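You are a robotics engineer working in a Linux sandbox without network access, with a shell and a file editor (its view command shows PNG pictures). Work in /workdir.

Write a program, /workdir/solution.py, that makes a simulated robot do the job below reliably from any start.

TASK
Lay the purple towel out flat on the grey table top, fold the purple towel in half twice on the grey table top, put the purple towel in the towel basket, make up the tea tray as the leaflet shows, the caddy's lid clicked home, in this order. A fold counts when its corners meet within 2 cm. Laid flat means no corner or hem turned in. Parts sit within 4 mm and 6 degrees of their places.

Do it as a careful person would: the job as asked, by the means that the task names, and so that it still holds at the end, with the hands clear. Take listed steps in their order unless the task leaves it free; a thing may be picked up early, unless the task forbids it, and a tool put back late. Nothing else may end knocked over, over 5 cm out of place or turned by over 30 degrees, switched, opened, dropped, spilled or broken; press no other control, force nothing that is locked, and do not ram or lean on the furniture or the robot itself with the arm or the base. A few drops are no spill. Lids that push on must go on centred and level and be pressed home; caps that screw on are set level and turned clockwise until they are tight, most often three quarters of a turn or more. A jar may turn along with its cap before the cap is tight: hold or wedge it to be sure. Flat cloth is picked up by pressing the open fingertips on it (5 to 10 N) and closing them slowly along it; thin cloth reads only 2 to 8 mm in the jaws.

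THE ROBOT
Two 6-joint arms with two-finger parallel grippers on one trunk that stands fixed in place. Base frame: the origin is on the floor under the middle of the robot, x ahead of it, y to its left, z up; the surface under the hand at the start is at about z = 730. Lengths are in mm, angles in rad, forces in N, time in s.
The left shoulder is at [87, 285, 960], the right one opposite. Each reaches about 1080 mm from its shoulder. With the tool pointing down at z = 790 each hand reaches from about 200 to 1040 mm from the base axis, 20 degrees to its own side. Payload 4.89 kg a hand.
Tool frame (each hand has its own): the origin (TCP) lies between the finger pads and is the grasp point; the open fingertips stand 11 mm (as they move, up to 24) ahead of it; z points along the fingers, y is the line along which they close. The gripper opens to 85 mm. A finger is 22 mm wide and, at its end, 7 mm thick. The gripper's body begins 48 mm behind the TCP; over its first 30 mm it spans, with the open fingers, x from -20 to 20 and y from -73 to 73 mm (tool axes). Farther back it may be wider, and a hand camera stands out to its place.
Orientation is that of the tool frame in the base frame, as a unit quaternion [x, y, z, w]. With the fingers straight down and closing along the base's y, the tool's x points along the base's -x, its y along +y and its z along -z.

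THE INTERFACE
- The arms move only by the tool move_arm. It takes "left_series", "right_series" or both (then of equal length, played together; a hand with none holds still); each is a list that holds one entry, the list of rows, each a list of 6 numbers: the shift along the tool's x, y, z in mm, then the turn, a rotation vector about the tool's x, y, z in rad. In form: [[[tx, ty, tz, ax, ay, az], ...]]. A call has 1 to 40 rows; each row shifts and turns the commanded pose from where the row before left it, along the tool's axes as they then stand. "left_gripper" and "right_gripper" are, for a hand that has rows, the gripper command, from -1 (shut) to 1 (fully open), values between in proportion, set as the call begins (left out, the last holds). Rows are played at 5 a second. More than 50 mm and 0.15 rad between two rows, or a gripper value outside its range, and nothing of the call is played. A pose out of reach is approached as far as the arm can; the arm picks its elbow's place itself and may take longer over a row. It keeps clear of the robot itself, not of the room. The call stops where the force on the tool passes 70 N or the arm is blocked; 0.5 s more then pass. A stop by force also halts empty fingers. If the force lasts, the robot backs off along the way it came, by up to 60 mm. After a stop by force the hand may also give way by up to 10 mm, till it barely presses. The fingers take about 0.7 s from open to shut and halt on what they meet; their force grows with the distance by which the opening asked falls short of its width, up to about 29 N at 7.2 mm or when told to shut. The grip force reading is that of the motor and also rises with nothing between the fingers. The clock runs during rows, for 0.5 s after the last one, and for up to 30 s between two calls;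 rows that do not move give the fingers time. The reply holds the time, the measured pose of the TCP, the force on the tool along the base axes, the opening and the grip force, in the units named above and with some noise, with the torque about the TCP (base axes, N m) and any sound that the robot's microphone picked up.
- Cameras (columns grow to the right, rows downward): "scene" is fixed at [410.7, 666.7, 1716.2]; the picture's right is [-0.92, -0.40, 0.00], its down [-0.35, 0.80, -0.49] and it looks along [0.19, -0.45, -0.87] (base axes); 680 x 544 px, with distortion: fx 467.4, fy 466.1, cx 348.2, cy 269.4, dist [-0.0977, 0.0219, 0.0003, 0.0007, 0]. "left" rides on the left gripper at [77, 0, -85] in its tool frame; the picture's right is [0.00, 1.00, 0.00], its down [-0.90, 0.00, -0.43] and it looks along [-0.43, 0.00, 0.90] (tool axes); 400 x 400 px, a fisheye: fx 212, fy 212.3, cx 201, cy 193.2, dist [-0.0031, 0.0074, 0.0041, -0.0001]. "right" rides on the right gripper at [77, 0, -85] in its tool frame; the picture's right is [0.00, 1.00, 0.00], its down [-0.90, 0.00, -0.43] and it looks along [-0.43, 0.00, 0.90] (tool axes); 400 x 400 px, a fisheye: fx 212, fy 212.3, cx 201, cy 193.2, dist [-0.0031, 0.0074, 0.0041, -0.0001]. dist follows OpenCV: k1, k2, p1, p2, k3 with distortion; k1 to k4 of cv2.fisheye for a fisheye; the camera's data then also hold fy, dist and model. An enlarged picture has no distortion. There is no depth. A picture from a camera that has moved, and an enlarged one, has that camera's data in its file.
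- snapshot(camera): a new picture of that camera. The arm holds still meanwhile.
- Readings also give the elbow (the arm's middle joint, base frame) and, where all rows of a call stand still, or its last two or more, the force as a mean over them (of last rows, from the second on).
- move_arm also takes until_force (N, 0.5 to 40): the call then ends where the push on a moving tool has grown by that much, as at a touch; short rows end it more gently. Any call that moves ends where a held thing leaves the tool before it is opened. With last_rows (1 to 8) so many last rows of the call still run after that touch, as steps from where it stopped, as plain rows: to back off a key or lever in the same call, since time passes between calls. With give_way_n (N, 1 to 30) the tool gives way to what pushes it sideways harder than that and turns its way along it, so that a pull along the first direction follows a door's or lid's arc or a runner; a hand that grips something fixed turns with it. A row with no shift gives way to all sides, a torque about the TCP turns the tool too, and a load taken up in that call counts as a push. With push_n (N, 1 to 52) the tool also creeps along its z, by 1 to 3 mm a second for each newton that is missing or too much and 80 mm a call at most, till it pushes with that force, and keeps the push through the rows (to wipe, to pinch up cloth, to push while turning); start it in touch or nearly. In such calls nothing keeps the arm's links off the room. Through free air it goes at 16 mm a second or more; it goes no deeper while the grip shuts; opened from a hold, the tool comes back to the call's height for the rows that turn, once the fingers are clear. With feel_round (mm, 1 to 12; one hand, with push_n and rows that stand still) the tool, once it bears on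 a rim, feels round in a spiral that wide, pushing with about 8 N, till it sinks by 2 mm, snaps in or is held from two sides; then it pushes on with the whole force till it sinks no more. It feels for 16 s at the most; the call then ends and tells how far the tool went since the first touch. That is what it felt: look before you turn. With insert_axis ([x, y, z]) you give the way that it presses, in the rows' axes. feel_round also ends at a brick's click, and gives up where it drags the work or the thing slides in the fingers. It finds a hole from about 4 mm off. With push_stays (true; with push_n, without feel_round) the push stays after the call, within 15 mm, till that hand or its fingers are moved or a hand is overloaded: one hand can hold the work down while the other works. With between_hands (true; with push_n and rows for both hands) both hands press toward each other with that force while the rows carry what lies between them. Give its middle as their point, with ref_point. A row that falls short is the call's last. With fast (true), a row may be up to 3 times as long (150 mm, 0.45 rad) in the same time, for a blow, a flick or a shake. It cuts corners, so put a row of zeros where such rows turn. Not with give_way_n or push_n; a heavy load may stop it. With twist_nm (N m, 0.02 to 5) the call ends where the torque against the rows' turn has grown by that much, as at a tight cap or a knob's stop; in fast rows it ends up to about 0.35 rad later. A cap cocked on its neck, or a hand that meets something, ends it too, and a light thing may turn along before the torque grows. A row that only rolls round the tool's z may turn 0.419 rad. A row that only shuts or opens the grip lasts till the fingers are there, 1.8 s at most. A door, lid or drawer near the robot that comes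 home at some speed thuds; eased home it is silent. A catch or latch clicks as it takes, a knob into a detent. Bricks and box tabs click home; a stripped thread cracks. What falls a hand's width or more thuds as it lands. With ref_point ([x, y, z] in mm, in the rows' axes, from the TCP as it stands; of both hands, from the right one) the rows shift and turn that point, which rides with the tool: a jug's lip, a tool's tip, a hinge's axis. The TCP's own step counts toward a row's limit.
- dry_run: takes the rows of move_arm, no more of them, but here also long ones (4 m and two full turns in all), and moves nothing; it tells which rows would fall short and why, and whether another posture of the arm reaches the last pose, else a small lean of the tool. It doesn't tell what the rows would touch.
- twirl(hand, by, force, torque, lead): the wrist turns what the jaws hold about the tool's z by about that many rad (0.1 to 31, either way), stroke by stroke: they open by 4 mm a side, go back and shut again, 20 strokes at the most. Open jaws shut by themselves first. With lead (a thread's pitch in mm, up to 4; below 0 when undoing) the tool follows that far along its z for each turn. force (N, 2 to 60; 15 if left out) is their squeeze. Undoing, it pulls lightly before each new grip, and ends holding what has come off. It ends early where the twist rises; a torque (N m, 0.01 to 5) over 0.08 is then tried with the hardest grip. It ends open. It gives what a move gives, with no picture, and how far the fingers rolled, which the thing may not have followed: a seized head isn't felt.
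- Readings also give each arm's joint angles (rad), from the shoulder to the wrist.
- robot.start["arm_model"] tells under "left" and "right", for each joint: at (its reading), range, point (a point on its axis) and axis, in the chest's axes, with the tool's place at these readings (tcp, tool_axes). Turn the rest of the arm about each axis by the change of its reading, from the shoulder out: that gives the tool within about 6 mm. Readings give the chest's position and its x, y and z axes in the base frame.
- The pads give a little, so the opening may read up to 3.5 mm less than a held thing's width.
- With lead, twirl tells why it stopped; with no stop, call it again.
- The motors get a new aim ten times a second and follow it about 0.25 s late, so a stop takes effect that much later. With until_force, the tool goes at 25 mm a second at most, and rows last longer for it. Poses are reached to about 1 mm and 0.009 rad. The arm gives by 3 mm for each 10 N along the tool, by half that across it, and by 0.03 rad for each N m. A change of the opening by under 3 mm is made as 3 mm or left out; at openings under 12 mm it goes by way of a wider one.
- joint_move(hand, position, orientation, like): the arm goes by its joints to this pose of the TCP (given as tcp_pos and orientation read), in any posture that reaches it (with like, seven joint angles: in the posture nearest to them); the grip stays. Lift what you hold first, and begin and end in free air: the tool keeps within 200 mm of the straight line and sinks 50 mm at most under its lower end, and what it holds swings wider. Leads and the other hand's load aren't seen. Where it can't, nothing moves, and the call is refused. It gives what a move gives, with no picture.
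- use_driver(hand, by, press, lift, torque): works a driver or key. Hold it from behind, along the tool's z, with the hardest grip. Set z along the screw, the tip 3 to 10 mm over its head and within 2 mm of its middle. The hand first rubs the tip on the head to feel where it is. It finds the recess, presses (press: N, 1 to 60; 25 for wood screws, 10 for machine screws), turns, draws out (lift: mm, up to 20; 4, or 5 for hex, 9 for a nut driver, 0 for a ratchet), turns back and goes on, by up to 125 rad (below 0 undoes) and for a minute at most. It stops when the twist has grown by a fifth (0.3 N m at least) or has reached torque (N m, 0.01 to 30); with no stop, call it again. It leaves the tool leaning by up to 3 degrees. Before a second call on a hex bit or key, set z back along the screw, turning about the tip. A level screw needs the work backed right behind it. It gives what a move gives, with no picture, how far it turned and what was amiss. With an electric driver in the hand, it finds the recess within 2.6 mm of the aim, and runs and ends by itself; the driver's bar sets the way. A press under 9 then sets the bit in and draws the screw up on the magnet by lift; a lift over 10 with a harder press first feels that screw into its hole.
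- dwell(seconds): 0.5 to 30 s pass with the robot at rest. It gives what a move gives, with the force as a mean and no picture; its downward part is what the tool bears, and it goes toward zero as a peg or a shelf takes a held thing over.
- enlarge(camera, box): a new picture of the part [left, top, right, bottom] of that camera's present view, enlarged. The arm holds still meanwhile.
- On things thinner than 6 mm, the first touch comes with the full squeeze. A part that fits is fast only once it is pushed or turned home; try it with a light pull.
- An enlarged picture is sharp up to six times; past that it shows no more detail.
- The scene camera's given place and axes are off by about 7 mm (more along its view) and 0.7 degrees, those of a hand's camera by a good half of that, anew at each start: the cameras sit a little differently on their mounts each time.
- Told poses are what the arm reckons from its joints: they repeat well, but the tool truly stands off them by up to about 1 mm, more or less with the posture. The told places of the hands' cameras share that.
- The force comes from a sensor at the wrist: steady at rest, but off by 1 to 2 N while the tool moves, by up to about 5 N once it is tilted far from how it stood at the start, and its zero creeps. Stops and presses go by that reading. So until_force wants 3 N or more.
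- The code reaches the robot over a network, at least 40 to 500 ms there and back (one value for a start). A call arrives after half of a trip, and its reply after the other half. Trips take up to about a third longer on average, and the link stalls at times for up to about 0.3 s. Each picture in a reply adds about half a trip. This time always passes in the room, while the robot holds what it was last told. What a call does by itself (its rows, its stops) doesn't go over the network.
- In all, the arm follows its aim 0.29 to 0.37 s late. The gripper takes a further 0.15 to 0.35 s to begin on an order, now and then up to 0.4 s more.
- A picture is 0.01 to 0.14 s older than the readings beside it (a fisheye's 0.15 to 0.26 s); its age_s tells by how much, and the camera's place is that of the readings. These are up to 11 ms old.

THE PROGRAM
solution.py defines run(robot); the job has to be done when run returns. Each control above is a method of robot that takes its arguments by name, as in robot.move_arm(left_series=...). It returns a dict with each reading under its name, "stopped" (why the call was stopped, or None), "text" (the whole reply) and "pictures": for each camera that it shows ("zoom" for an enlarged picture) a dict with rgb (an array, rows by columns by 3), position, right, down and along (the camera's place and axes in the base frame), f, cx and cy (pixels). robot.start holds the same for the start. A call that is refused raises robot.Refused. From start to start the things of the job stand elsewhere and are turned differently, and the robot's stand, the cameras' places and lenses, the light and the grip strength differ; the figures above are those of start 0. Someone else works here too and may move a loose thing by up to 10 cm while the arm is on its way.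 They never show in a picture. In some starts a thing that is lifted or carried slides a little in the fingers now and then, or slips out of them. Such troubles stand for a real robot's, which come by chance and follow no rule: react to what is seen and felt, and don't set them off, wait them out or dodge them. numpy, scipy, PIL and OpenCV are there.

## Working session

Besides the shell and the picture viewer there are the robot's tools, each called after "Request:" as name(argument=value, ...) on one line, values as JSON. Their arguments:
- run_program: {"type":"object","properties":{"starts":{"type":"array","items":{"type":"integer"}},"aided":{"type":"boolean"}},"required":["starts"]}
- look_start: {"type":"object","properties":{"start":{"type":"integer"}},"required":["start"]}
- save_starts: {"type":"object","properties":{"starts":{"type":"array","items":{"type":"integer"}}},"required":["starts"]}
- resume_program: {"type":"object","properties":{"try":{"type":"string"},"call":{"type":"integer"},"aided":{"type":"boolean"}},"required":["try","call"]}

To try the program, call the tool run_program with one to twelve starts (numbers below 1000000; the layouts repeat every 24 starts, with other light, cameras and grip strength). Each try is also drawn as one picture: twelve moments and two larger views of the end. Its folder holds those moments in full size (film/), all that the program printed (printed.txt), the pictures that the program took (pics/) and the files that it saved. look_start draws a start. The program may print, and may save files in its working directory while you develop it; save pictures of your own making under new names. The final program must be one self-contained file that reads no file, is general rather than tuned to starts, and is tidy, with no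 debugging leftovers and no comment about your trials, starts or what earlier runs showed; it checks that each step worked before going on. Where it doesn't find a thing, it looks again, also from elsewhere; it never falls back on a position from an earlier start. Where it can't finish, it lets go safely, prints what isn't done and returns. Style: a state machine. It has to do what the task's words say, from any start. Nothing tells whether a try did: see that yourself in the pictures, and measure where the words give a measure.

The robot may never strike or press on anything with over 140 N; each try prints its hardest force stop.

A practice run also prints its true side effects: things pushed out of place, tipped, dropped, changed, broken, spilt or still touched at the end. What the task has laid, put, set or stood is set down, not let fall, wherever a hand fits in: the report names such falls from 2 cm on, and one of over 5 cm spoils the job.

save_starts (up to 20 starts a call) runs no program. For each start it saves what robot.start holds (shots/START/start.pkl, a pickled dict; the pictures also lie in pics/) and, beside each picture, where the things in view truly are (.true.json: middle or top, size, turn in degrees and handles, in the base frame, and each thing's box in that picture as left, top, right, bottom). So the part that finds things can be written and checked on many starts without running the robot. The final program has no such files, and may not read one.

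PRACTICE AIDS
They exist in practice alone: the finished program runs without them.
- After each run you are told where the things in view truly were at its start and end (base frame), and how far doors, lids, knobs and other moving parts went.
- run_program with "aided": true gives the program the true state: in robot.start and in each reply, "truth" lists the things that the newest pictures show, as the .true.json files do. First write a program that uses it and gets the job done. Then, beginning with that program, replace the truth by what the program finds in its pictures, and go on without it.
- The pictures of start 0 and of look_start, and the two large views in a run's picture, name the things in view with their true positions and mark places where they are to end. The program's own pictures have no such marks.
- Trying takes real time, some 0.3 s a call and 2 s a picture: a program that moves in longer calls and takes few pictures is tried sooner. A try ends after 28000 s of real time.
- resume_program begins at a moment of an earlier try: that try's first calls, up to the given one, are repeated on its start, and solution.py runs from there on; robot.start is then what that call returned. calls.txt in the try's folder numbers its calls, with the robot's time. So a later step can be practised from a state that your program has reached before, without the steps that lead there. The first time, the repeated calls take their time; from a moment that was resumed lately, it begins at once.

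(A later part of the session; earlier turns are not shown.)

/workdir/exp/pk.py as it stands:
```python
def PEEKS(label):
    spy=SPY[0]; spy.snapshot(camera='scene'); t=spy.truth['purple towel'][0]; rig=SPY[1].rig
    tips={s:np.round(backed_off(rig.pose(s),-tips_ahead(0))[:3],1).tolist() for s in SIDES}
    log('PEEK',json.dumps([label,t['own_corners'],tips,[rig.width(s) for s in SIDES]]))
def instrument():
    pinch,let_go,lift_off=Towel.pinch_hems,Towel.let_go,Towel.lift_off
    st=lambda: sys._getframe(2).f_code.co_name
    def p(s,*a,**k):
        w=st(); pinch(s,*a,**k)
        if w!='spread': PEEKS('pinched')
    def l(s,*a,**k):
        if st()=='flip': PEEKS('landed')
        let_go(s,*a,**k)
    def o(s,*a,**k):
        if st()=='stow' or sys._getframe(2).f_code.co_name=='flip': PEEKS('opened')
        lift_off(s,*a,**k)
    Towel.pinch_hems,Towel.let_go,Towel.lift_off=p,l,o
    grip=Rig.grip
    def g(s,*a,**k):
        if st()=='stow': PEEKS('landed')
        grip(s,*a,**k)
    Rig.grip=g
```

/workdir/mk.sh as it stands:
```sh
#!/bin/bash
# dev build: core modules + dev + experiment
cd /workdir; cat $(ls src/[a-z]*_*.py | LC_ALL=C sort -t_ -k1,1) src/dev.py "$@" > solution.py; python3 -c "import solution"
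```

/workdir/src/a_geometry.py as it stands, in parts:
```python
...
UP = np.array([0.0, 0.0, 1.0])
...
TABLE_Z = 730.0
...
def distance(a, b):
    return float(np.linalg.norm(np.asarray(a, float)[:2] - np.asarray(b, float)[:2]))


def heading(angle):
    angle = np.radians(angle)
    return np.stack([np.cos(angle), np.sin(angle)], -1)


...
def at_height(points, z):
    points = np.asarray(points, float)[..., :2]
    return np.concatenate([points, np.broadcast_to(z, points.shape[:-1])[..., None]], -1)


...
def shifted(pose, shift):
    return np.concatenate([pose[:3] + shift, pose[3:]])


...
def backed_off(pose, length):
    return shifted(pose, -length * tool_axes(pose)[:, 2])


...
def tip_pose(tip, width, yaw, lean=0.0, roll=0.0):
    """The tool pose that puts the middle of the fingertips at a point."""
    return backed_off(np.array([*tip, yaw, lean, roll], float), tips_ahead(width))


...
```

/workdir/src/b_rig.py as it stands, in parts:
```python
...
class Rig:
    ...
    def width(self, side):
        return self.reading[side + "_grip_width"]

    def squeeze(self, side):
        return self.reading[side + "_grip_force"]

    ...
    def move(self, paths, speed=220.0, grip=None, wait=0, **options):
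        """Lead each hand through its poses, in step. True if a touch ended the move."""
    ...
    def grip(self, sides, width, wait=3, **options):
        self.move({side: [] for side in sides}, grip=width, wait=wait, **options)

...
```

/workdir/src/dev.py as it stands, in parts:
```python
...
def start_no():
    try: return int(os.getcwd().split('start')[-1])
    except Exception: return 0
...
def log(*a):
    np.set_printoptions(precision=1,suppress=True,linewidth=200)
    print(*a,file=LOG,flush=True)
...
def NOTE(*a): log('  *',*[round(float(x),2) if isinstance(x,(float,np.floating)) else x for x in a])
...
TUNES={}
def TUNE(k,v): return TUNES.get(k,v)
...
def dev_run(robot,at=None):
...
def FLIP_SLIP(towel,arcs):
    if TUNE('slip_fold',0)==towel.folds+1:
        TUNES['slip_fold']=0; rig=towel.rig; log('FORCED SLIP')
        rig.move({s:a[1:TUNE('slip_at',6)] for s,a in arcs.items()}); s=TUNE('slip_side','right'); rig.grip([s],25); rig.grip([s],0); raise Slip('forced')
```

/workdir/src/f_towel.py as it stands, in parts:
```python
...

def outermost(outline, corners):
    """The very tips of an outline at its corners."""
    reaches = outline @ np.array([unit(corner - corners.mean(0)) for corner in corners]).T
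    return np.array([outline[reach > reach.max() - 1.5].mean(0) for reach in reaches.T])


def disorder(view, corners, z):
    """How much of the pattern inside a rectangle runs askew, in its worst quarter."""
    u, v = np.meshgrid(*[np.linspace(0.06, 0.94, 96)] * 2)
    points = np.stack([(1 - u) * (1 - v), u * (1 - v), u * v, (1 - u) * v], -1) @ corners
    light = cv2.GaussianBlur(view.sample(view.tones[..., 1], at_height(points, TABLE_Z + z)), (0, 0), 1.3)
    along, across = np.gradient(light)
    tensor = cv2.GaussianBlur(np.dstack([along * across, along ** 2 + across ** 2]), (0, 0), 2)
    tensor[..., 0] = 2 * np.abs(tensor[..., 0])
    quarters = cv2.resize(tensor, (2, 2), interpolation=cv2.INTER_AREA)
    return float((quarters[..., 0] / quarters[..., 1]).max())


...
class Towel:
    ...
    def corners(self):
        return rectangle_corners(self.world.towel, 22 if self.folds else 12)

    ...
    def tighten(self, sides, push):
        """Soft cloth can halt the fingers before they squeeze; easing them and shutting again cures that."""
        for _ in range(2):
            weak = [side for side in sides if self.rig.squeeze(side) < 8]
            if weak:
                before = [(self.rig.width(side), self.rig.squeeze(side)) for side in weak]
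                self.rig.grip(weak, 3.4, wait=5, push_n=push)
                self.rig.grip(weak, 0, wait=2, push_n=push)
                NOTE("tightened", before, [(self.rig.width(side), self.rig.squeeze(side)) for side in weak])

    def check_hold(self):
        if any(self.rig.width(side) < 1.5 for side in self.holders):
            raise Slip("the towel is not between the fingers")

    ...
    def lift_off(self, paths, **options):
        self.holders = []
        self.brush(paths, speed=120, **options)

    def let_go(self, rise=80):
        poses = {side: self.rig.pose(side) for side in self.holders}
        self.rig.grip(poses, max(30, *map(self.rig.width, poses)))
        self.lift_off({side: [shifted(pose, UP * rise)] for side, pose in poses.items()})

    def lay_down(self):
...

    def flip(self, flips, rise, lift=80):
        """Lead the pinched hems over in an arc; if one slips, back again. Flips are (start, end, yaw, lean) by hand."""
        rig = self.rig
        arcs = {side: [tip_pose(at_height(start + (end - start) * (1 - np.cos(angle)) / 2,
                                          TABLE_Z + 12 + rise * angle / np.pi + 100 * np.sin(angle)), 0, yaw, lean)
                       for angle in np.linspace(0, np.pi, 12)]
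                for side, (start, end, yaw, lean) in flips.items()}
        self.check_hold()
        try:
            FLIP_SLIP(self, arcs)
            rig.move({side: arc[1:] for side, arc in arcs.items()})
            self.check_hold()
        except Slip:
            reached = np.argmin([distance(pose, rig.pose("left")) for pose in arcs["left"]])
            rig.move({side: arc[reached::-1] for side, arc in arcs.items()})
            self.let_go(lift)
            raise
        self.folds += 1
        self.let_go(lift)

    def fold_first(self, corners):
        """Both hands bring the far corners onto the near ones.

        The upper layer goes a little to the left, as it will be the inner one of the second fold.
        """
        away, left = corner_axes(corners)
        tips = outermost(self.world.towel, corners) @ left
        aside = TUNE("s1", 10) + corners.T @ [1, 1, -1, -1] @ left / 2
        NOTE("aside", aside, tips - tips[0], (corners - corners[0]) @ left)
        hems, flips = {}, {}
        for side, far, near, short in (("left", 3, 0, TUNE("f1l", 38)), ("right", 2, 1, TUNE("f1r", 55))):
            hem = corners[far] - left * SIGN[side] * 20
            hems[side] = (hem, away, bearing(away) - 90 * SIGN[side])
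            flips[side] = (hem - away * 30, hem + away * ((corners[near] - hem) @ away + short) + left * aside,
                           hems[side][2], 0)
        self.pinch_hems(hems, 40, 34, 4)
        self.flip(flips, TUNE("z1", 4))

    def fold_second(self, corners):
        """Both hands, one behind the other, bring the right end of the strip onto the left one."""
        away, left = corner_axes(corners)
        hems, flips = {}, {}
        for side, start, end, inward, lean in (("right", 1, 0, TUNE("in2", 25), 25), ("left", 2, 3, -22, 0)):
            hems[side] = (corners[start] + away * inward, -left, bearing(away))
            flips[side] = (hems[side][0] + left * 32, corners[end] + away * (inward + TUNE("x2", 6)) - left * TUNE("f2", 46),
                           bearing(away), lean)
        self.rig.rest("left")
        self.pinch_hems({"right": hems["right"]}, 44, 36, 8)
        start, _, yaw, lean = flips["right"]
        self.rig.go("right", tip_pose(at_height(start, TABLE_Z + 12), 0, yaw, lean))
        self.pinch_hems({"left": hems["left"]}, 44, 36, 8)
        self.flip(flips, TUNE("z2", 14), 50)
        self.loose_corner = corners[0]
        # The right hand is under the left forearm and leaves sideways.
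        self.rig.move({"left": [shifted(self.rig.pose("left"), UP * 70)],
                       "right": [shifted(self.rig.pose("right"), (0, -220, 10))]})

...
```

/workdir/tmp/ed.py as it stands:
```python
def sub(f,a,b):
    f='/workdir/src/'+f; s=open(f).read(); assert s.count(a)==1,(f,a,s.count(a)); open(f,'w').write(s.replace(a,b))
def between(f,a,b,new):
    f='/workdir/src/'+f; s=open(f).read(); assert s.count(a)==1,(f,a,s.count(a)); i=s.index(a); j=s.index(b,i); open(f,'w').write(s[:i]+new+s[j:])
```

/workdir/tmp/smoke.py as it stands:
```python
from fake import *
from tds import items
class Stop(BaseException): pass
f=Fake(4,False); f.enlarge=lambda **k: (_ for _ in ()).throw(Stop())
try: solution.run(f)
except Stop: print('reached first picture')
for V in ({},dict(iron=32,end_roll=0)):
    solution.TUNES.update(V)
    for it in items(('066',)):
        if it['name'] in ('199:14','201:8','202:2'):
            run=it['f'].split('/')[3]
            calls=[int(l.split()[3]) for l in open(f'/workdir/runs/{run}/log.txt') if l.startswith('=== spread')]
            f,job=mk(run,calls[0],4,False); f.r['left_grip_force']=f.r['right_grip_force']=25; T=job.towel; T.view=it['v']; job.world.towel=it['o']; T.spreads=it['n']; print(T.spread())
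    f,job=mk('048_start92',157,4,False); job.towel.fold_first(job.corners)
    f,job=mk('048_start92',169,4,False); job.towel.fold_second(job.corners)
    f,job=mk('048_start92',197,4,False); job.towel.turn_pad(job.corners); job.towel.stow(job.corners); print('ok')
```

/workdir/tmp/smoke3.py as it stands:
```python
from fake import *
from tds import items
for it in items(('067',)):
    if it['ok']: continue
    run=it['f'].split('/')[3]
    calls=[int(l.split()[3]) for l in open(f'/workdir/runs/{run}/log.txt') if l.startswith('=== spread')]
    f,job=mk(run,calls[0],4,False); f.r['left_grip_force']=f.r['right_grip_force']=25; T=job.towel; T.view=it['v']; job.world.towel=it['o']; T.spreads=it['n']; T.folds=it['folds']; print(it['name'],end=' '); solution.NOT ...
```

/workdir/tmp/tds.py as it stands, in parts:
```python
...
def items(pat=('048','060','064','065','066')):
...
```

```bash
cd /workdir/tmp; python3 pa.py fold_second '070_*'; python3 fs.py '069_*' '070_*' | grep -v flat | cut -c1-130; cat ed.py
```

```text
229 NR p(-21  -1   5) l(-20  -1  18) e(-28  31  23) | FR p(-15  -1  32) l(-13  -0  46) e( -9  47  16) | base p( -1  -4) l( -1  -5) e( -1  -5)
230 NR p(-20  -3   7) l(-20  -3  18) e(-25  34  27) | FR p(-21   2  23) l(-20   2  34) e(-16  39  15) | base p( -1  -7) l( -2  -8) e( -0  -9)
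232 NR p(-18  -4   4) l(-18  -3  16) e(-33  23  24) | FR p(-25  -5  19) l(-25  -5  30) e(-28  40  19) | base p(  0  -2) l( -3  -6) e( -4 -13)
234 NR p(-18  -2   9) l(-18  -3  21) e(-29  29  20) | FR p( 28   9  56) l(  3  28  43) e( 13  50  22) | base p(  5  -3) l(  5  -3) e(  5  -3)
234 NR p(-18 -13   4) l(-19 -13  22) e(-31  30  27) | FR p(-32  -2  27) l(-33   3  39) e(-30  45  17) | base p( -1  -3) l( -1  -5) e( -2  -5)
235 NR p(-14  -2   8) l(-14  -2  21) e(-26  25  36) | FR p(-30   5  25) l(-30   4  38) e(-33  43  18) | base p( -1  -4) l(  0  -4) e( -1  -4)
236 NR p(-20  -2   4) l(-20  -1  15) e(-30  21  21) | FR p(-28  -1  27) l(-28  -0  38) e(-26  45  20) | base p(  1  -2) l(  1  -2) e( -1  -5)
238 NR p(-20 -12   4) l(-20 -12  16) e(-29  31  24) | FR p(-22   2  25) l(-22   1  36) e(-19  38  17) | base p(  6  -3) l(  7  -6) e(  6  -5)
239 NR p(-17  -3   6) l(-17  -3  17) e(-27  24  30) | FR p(-31   6  26) l(-31   3  35) e(-33  31  17) | base p(  2  -2) l(  3  -5) e(  2 -10)
240 NR p(-17  -1  18) l(-18  -1  31) e(-24  30  22) | FR p(-27   0  25) l(-29   1  37) e(-30  43  14) | base p(  1  -1) l(  1  -1) e( -2  -5)
      fold_first ok FL-NL [ 2. 13.] FR-NR [-13.  14.] max 19
      fold_second ok FL [ 1. 13.] FR [ 2. 17.] NR [10. 10.] spread 17 z [ 3.  6. 16. 27.]
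      turn_pad ok FL [ 1. 13.] FR [ 3. 17.] NR [11. 10.] spread 18 z [ 3.  6. 16. 26.]
      stow ok FL [ 1. 16.] FR [ 4. 22.] NR [ 5. 20.] spread 23 z [ 7.  7. 12. 25.]
      fold_first ok FL-NL [ 6. 11.] FR-NR [-10.  13.] max 16
      fold_first BAD FL-NL [-12.  -2.] FR-NR [74. -0.] max 74
      fold_first ok FL-NL [2. 9.] FR-NR [-15.  15.] max 21
      fold_second ok FL [ 2. 10.] FR [-4. 17.] NR [14. 13.] spread 19 z [ 3.  7. 16. 29.]
      fold_first ok FL-NL [3. 7.] FR-NR [-2. 11.] max 11
      fold_second ok FL [2. 8.] FR [ 2. 22.] NR [4. 9.] spread 22 z [ 3.  7. 12. 28.]
      turn_pad ok FL [2. 8.] FR [ 3. 22.] NR [4. 9.] spread 22 z [ 3.  7. 12. 28.]
      stow ok FL [-4. 13.] FR [-4. 27.] NR [-7. 18.] spread 27 z [ 7.  7. 11. 27.]
      fold_first ok FL-NL [-1.  5.] FR-NR [-5. 15.] max 16
      fold_second ok FL [-1.  6.] FR [ 6. 17.] NR [13. -8.] spread 25 z [ 3.  9. 16. 23.]
      turn_pad ok FL [0. 6.] FR [ 7. 16.] NR [12. -8.] spread 25 z [ 3.  9. 16. 23.]
      stow ok FL [-3. 13.] FR [ 7. 22.] NR [5. 3.] spread 23 z [ 7.  7. 15. 29.]
      fold_first ok FL-NL [-1.  4.] FR-NR [-6.  7.] max 9
      fold_second ok FL [-1.  4.] FR [-4.  7.] NR [ 7. -9.] spread 19 z [ 3.  8. 18. 31.]
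      turn_pad ok FL [-2.  4.] FR [-3.  6.] NR [  6. -10.] spread 19 z [ 3.  8. 18. 31.]
      stow ok FL [-7. 12.] FR [-8. 14.] NR [-5.  2.] spread 16 z [ 7.  7. 15. 30.]
      fold_first ok FL-NL [8. 9.] FR-NR [ 0. 11.] max 12
      fold_second ok FL [7. 9.] FR [4. 9.] NR [6. 0.] spread 11 z [ 3.  8. 15. 29.]
      turn_pad ok FL [ 7. 10.] FR [4. 9.] NR [ 6. -0.] spread 13 z [ 3.  8. 15. 29.]
      stow ok FL [-1. 15.] FR [ 0. 18.] NR [-3. 11.] spread 18 z [ 7.  7. 14. 30.]
      fold_first ok FL-NL [ 4. 11.] FR-NR [-5. 13.] max 14
      fold_first ok FL-NL [14.  7.] FR-NR [10. 11.] max 15
      fold_second ok FL [15.  7.] FR [13.  8.] NR [-0. -1.] spread 17 z [ 6.  9. 14. 18.]
      turn_pad ok FL [14.  6.] FR [12.  7.] NR [-1. -3.] spread 18 z [ 6.  9. 14. 16.]
      stow ok FL [ 9. 12.] FR [ 6. 17.] NR [-13.   4.] spread 24 z [ 7. 10. 14. 15.]
      fold_first ok FL-NL [ 3. 12.] FR-NR [-10.  15.] max 18
      fold_second ok FL [ 4. 11.] FR [-1. 15.] NR [9. 7.] spread 15 z [ 3.  8. 16. 27.]
      fold_first ok FL-NL [-0.  5.] FR-NR [-3. 11.] max 11
      fold_second ok FL [-1.  6.] FR [-6.  2.] NR [-2. -6.] spread 12 z [ 3.  8. 17. 30.]
      turn_pad ok FL [-1.  4.] FR [-6.  0.] NR [-3. -8.] spread 13 z [ 3.  8. 16. 30.]
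      stow ok FL [-8. 12.] FR [-11.  12.] NR [-13.   5.] spread 16 z [ 7.  7. 17. 28.]
      fold_first ok FL-NL [4. 8.] FR-NR [-7. 12.] max 14
      make_room BAD FL-NL [5. 8.] FR-NR [15. 14.] max 21
      fold_first ok FL-NL [ 6. 11.] FR-NR [-8. 14.] max 16
      fold_second ok FL [ 5. 11.] FR [ 4. 11.] NR [10.  2.] spread 12 z [ 3.  7. 12. 36.]
      turn_pad ok FL [ 5. 11.] FR [ 4. 12.] NR [9. 1.] spread 13 z [ 3.  7. 12. 35.]
      stow ok FL [ 5. 13.] FR [ 2. 14.] NR [3. 9.] spread 14 z [ 7.  7. 12. 34.]
      fold_first ok FL-NL [1. 8.] FR-NR [-7. 12.] max 14
      fold_second ok FL [-4.  9.] FR [-2. 12.] NR [4. 1.] spread 12 z [ 3.  9. 14. 25.]
      turn_pad ok FL [-3.  9.] FR [-1. 12.] NR [3. 1.] spread 12 z [ 3.  9. 14. 24.]
      stow ok FL [-12.  19.] FR [-9. 23.] NR [-8. 15.] spread 25 z [ 7.  7. 11. 24.]
      fold_first ok FL-NL [-10.   6.] FR-NR [-16.  11.] max 19
      fold_second ok FL [-10.   5.] FR [-11.   4.] NR [ 8. -1.] spread 20 z [ 3.  3. 17. 28.]
      turn_pad ok FL [-10.   6.] FR [-12.   5.] NR [ 8. -2.] spread 21 z [ 3.  3. 17. 28.]
      stow ok FL [-14.   8.] FR [-11.  12.] NR [1. 8.] spread 16 z [ 7.  7. 17. 28.]
      fold_first ok FL-NL [15.  7.] FR-NR [16.  7.] max 17
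      fold_second ok FL [17.  9.] FR [22. 15.] NR [ 4. -2.] spread 27 z [ 3.  9. 16. 23.]
      turn_pad ok FL [16.  7.] FR [23. 13.] NR [ 3. -3.] spread 26 z [ 3.  9. 16. 22.]
      stow ok FL [11.  8.] FR [19. 18.] NR [-6.  5.] spread 27 z [ 7. 12. 18. 20.]
      fold_first ok FL-NL [16. 10.] FR-NR [ 6. 13.] max 19
      fold_second ok FL [17. 10.] FR [11. 12.] NR [2. 7.] spread 20 z [ 3.  8. 15. 27.]
      turn_pad ok FL [16. 10.] FR [11. 12.] NR [3. 6.] spread 19 z [ 3.  8. 15. 26.]
      stow ok FL [12. 12.] FR [11. 18.] NR [-3. 14.] spread 21 z [ 7.  9. 14. 24.]
      fold_first BAD FL-NL [ 2. 13.] FR-NR [82. 39.] max 91
      fold_first ok FL-NL [13.  3.] FR-NR [3. 6.] max 13
      fold_second ok FL [12.  4.] FR [6. 8.] NR [ 1. -9.] spread 18 z [ 3.  9. 19. 24.]
      turn_pad ok FL [13.  4.] FR [8. 6.] NR [  3. -10.] spread 18 z [ 3.  9. 19. 24.]
      stow ok FL [ 2. 10.] FR [ 1. 15.] NR [-11.   2.] spread 18 z [ 7. 11. 20. 28.]
      fold_first BAD FL-NL [22.  0.] FR-NR [81.  7.] max 81
      fold_first ok FL-NL [54.  4.] FR-NR [69.  8.] max 70
      fold_second ok FL [56.  9.] FR [38.  7.] NR [ -3. -16.] spread 64 z [ 3. 20. 22. 20.]
      turn_pad BAD FL [56.  9.] FR [38.  6.] NR [  0. -16.] spread 61 z [ 3. 19. 22. 16.]
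      fold_first ok FL-NL [3. 6.] FR-NR [-1.  9.] max 9
      fold_second ok FL [2. 8.] FR [3. 8.] NR [ 3. -7.] spread 15 z [ 3. 11. 17. 27.]
      turn_pad ok FL [3. 7.] FR [3. 7.] NR [ 1. -9.] spread 16 z [ 3. 10. 17. 26.]
      stow ok FL [2. 9.] FR [ 3. 11.] NR [-5. -6.] spread 18 z [ 7. 10. 16. 29.]
      fold_first ok FL-NL [2. 6.] FR-NR [-9. 11.] max 14
      fold_second ok FL [1. 8.] FR [-2.  9.] NR [ 5. -9.] spread 19 z [ 3. 12. 18. 36.]
      turn_pad ok FL [-1.  8.] FR [-2.  8.] NR [ 4. -9.] spread 19 z [ 3. 12. 18. 35.]
      stow ok FL [-3. 12.] FR [-6. 13.] NR [-7. -1.] spread 14 z [ 7. 14. 21. 36.]
      fold_first ok FL-NL [6. 0.] FR-NR [2. 6.] max 6
      fold_second ok FL [7. 0.] FR [4. 5.] NR [  1. -19.] spread 24 z [ 3. 10. 20. 21.]
      turn_pad ok FL [7. 1.] FR [4. 4.] NR [  0. -19.] spread 23 z [ 3. 10. 20. 21.]
      stow ok FL [-2.  8.] FR [-1. 11.] NR [-10.  -8.] spread 21 z [ 7. 11. 22. 27.]
      fold_first BAD FL-NL [-9.  6.] FR-NR [90. 35.] max 97
      fold_first BAD FL-NL [12. 12.] FR-NR [90. 43.] max 99
      fold_first ok FL-NL [12.  4.] FR-NR [12. 12.] max 17
      fold_second ok FL [14.  4.] FR [ 7. -1.] NR [-3. -8.] spread 21 z [ 3. 10. 17. 24.]
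      turn_pad ok FL [15.  4.] FR [ 8. -2.] NR [ -3. -10.] spread 23 z [ 3. 10. 17. 24.]
      stow ok FL [13.  6.] FR [9. 5.] NR [-7. -7.] spread 24 z [ 7. 15. 23. 24.]
      fold_first ok FL-NL [4. 8.] FR-NR [-3. 10.] max 10
      fold_second ok FL [2. 7.] FR [-4.  3.] NR [ 2. -5.] spread 12 z [ 3.  9. 17. 30.]
      turn_pad ok FL [3. 7.] FR [-4.  2.] NR [ 3. -5.] spread 13 z [ 3.  9. 16. 29.]
      stow ok FL [-1. 14.] FR [-4. 13.] NR [-4.  8.] spread 14 z [ 7.  7. 15. 31.]
      fold_first BAD FL-NL [-7.  2.] FR-NR [85. 34.] max 92
      fold_first ok FL-NL [4. 6.] FR-NR [-10.   8.] max 13
      fold_second ok FL [4. 6.] FR [2. 8.] NR [ 7. -5.] spread 14 z [ 3.  9. 14. 22.]
      turn_pad ok FL [5. 7.] FR [4. 9.] NR [ 7. -6.] spread 15 z [ 3.  9. 14. 22.]
      stow ok FL [-1. 13.] FR [-3. 17.] NR [-2.  4.] spread 17 z [ 7.  7. 13. 26.]
fold_first 31 mean [ 6.  7. 16. 14.] sd [12.  4. 36. 10.]
fold_second 22 mean [ 7.  8.  4. 10.  5. -3.] sd [13.  3. 10.  6.  5.  8.]
turn_pad 20 mean [ 7.  7.  5.  9.  4. -5.] sd [13.  3. 10.  6.  4.  7.]
stow 19 mean [-0. 12.  0. 16. -5.  6.] sd [7. 3. 8. 5. 5. 8.]
make_room 1 mean [ 5.  8. 15. 14.] sd [0. 0. 0. 0.]
def sub(f,a,b):
    f='/workdir/src/'+f; s=open(f).read(); assert s.count(a)==1,(f,a,s.count(a)); open(f,'w').write(s.replace(a,b))
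def between(f,a,b,new):
    f='/workdir/src/'+f; s=open(f).read(); assert s.count(a)==1,(f,a,s.count(a)); i=s.index(a); j=s.index(b,i); open(f,'w').write(s[:i]+new+s[j:])
```

```bash
cd /workdir && cp -r src bak/src_2240 && cd tmp && python3 - <<'E'
from ed import *
between('f_towel.py','    def flip(self','    def fold_first','''    def flip(self, flips, rise, tilt, lift=80):
        """Lead the pinched hems over in an arc; if one slips, back again. Flips are (start, end, yaw, lean) by hand.

        The hands land with their fingers trailing, so that the hem between them falls forward.
        """
        rig = self.rig
        arcs = {side: [tip_pose(at_height(start + (end - start) * (1 - np.cos(angle)) / 2,
                                          TABLE_Z + 12 + rise * angle / np.pi + 100 * np.sin(angle)), 0, yaw, lean,
                                tilt * angle / np.pi * np.sign(heading(yaw + 90) @ (start - end)))
                       for angle in np.linspace(0, np.pi, 12)]
                for side, (start, end, yaw, lean) in flips.items()}
        self.check_hold()
        try:
            FLIP_SLIP(self, arcs)
            rig.move({side: arc[1:] for side, arc in arcs.items()})
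            self.check_hold()
        except Slip:
            reached = np.argmin([distance(pose, rig.pose("left")) for pose in arcs["left"]])
            rig.move({side: arc[reached::-1] for side, arc in arcs.items()})
            self.let_go(lift)
            raise
        self.folds += 1
        self.let_go(lift, TUNE("ow", 30))

''')
sub('f_towel.py','''    def let_go(self, rise=80):
        poses = {side: self.rig.pose(side) for side in self.holders}
        self.rig.grip(poses, max(30, *map(self.rig.width, poses)))
        self.lift_off({side: [shifted(pose, UP * rise)] for side, pose in poses.items()})
''','''    def let_go(self, rise=80, opening=30):
        poses = {side: self.rig.pose(side) for side in self.holders}
        self.rig.grip(poses, max(opening, *map(self.rig.width, poses)))
        clear = {side: backed_off(np.array([*pose[:4], 0, pose[5]]), 40)[:3] for side, pose in poses.items()}
        self.lift_off({side: [np.array([*clear[side], *pose[3:]]), np.array([*clear[side][:2], pose[2] + rise, *pose[3:]])]
                       for side, pose in poses.items()})
''')
sub('f_towel.py','self.flip(flips, TUNE("z1", 4))','self.flip(flips, TUNE("z1", 4), TUNE("t1", 0))')
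sub('f_towel.py','self.flip(flips, TUNE("z2", 14), 50)','self.flip(flips, TUNE("z2", 14), TUNE("t2", 0), 50)')
sub('f_towel.py','''        tips = outermost(self.world.towel, corners) @ left
''','')
sub('f_towel.py','''        NOTE("aside", aside, tips - tips[0], (corners - corners[0]) @ left)
''','')
between('f_towel.py','def outermost','def disorder','')
sub('f_towel.py','''                before = [(self.rig.width(side), self.rig.squeeze(side)) for side in weak]
''','')
sub('f_towel.py','''                NOTE("tightened", before, [(self.rig.width(side), self.rig.squeeze(side)) for side in weak])
''','''                NOTE("tightened", [(self.rig.width(side), self.rig.squeeze(side)) for side in weak])
''')
E
cd /workdir; cat > exp/b71.py <<'E'
def run(robot):
    n=start_no(); i=n%12
    TUNES.update(surveys=5,skip=5,calls=800,only='towel',s1=7,f2=46)
    if i%3==0: TUNES.update(f1l=39,f1r=27)
    if i%3==1: TUNES.update(f1l=39,f1r=29,t1=35,z1=9,ow=24)
    if i%3==2: TUNES.update(f1l=39,f1r=29,t1=35,z1=9,ow=24,t2=25,z2=17)
    instrument()
    log('TUNES',TUNES)
    dev_run(robot)
E
./mk.sh exp/pk.py exp/b71.py; cd tmp; cat smoke2.py | head -50; python3 smoke.py | tail -3; python3 smoke2.py | tail -3; python3 smoke3.py | tail -3
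```

```text
from fake import *
import time
# planning for lying cups and missed parts
f,job=mk('060_start143',134 if os.path.exists('/workdir/runs/060_start143/state134.pkl') else max(int(x.split('state')[-1][:-4]) for x in glob.glob('/workdir/runs/060_start143/state*.pkl')),23 if os.path.exists('/workdir/shots/23') else 4,False)
w=job.world; print(w.front,w.tray,[(p.kind,p.place[:2].round().tolist()) for p in w.parts])
for place in ([888,13,730,267],[888,13,730,90],[888,13,730,0],[888,13,730,180],[1000,-20,730,90]):
    p=Part('lying cup',np.array(place,float)); w.parts.append(p); seat=w.seat(LEAFLET[6]); t=time.time()
    m=job.planner.to_seat(p,seat); print(place,'direct',m and (m.side,m.grasp.at(p.place),m.grasp.stood_up(p.kind).at(p.place),m.grasp.opening))
    if not m: m=job.planner.to_spot(p,seat=seat); print('   relay',m and (m.side,m.grasp.at(p.place),m.target))
    print('   %.1f s'%(time.time()-t)); w.parts.remove(p)
for p in w.parts:
    t=time.time(); m=job.planner.to_spot(p); print(p.kind,m and (m.side,m.grasp.opening,m.target),'%.1f'%(time.time()-t))
[732.  28.]
  * tightened [(5, 0.1), (5, 0.0)]
  * tightened [(5, 0.1), (5, 0.0)]
teapot ('left', 25.7, array([854. , 667. , 730. ,  32.5])) 0.0
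teapot lid ('left', 37.6, array([834., 347., 730.,   0.])) 0.2
cup ('left', 77, array([834., 307., 730.,  20.])) 0.2
215:2 grips {'left': array([836.7, 206.6, 756.5, -26.9]), 'right': array([723.1,  20.6, 756.5, -32.7])}
215:3 hem grips {'left': (array([552. , 264.5]), -85.93368122519402), 'right': (array([568.5, -11.5]), 94.06631877480598)}
216:2 grips {'left': array([737.7, 208.9, 756.5, -29.5]), 'right': array([630.7,  12.6, 756.5, -35.9])}Traceback (most recent call last):
  File "/workdir/tmp/smoke.py", line 14, in <module>
    f,job=mk('048_start92',157,4,False); job.towel.fold_first(job.corners)
                                         ~~~~~~~~~~~~~~~~~~~~^^^^^^^^^^^^^
  File "/workdir/solution.py", line 2011, in fold_first
    self.pinch_hems(hems, 40, 34, 4)
    ~~~~~~~~~~~~~~~^^^^^^^^^^^^^^^^^
  File "/workdir/solution.py", line 2462, in p
    if w!='spread': PEEKS('pinched')
                    ~~~~~^^^^^^^^^^^
  File "/workdir/solution.py", line 2454, in PEEKS
    spy=SPY[0]; spy.snapshot(camera='scene'); t=spy.truth['purple towel'][0]; rig=SPY[1].rig
                ^^^^^^^^^^^^
  File "/workdir/solution.py", line 2346, in __getattr__
    f=getattr(s.robot,name)
AttributeError: 'Fake' object has no attribute 'snapshot'
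```

```bash
cd /workdir; ./mk.sh exp/b71.py; cd tmp; python3 smoke.py | tail -3; cd ..; ./mk.sh exp/pk.py exp/b71.py
```

```text
Traceback (most recent call last):
  File "/workdir/tmp/smoke.py", line 5, in <module>
    try: solution.run(f)
         ~~~~~~~~~~~~^^^
  File "/workdir/solution.py", line 2459, in run
    instrument()
    ^^^^^^^^^^
NameError: name 'instrument' is not defined
```

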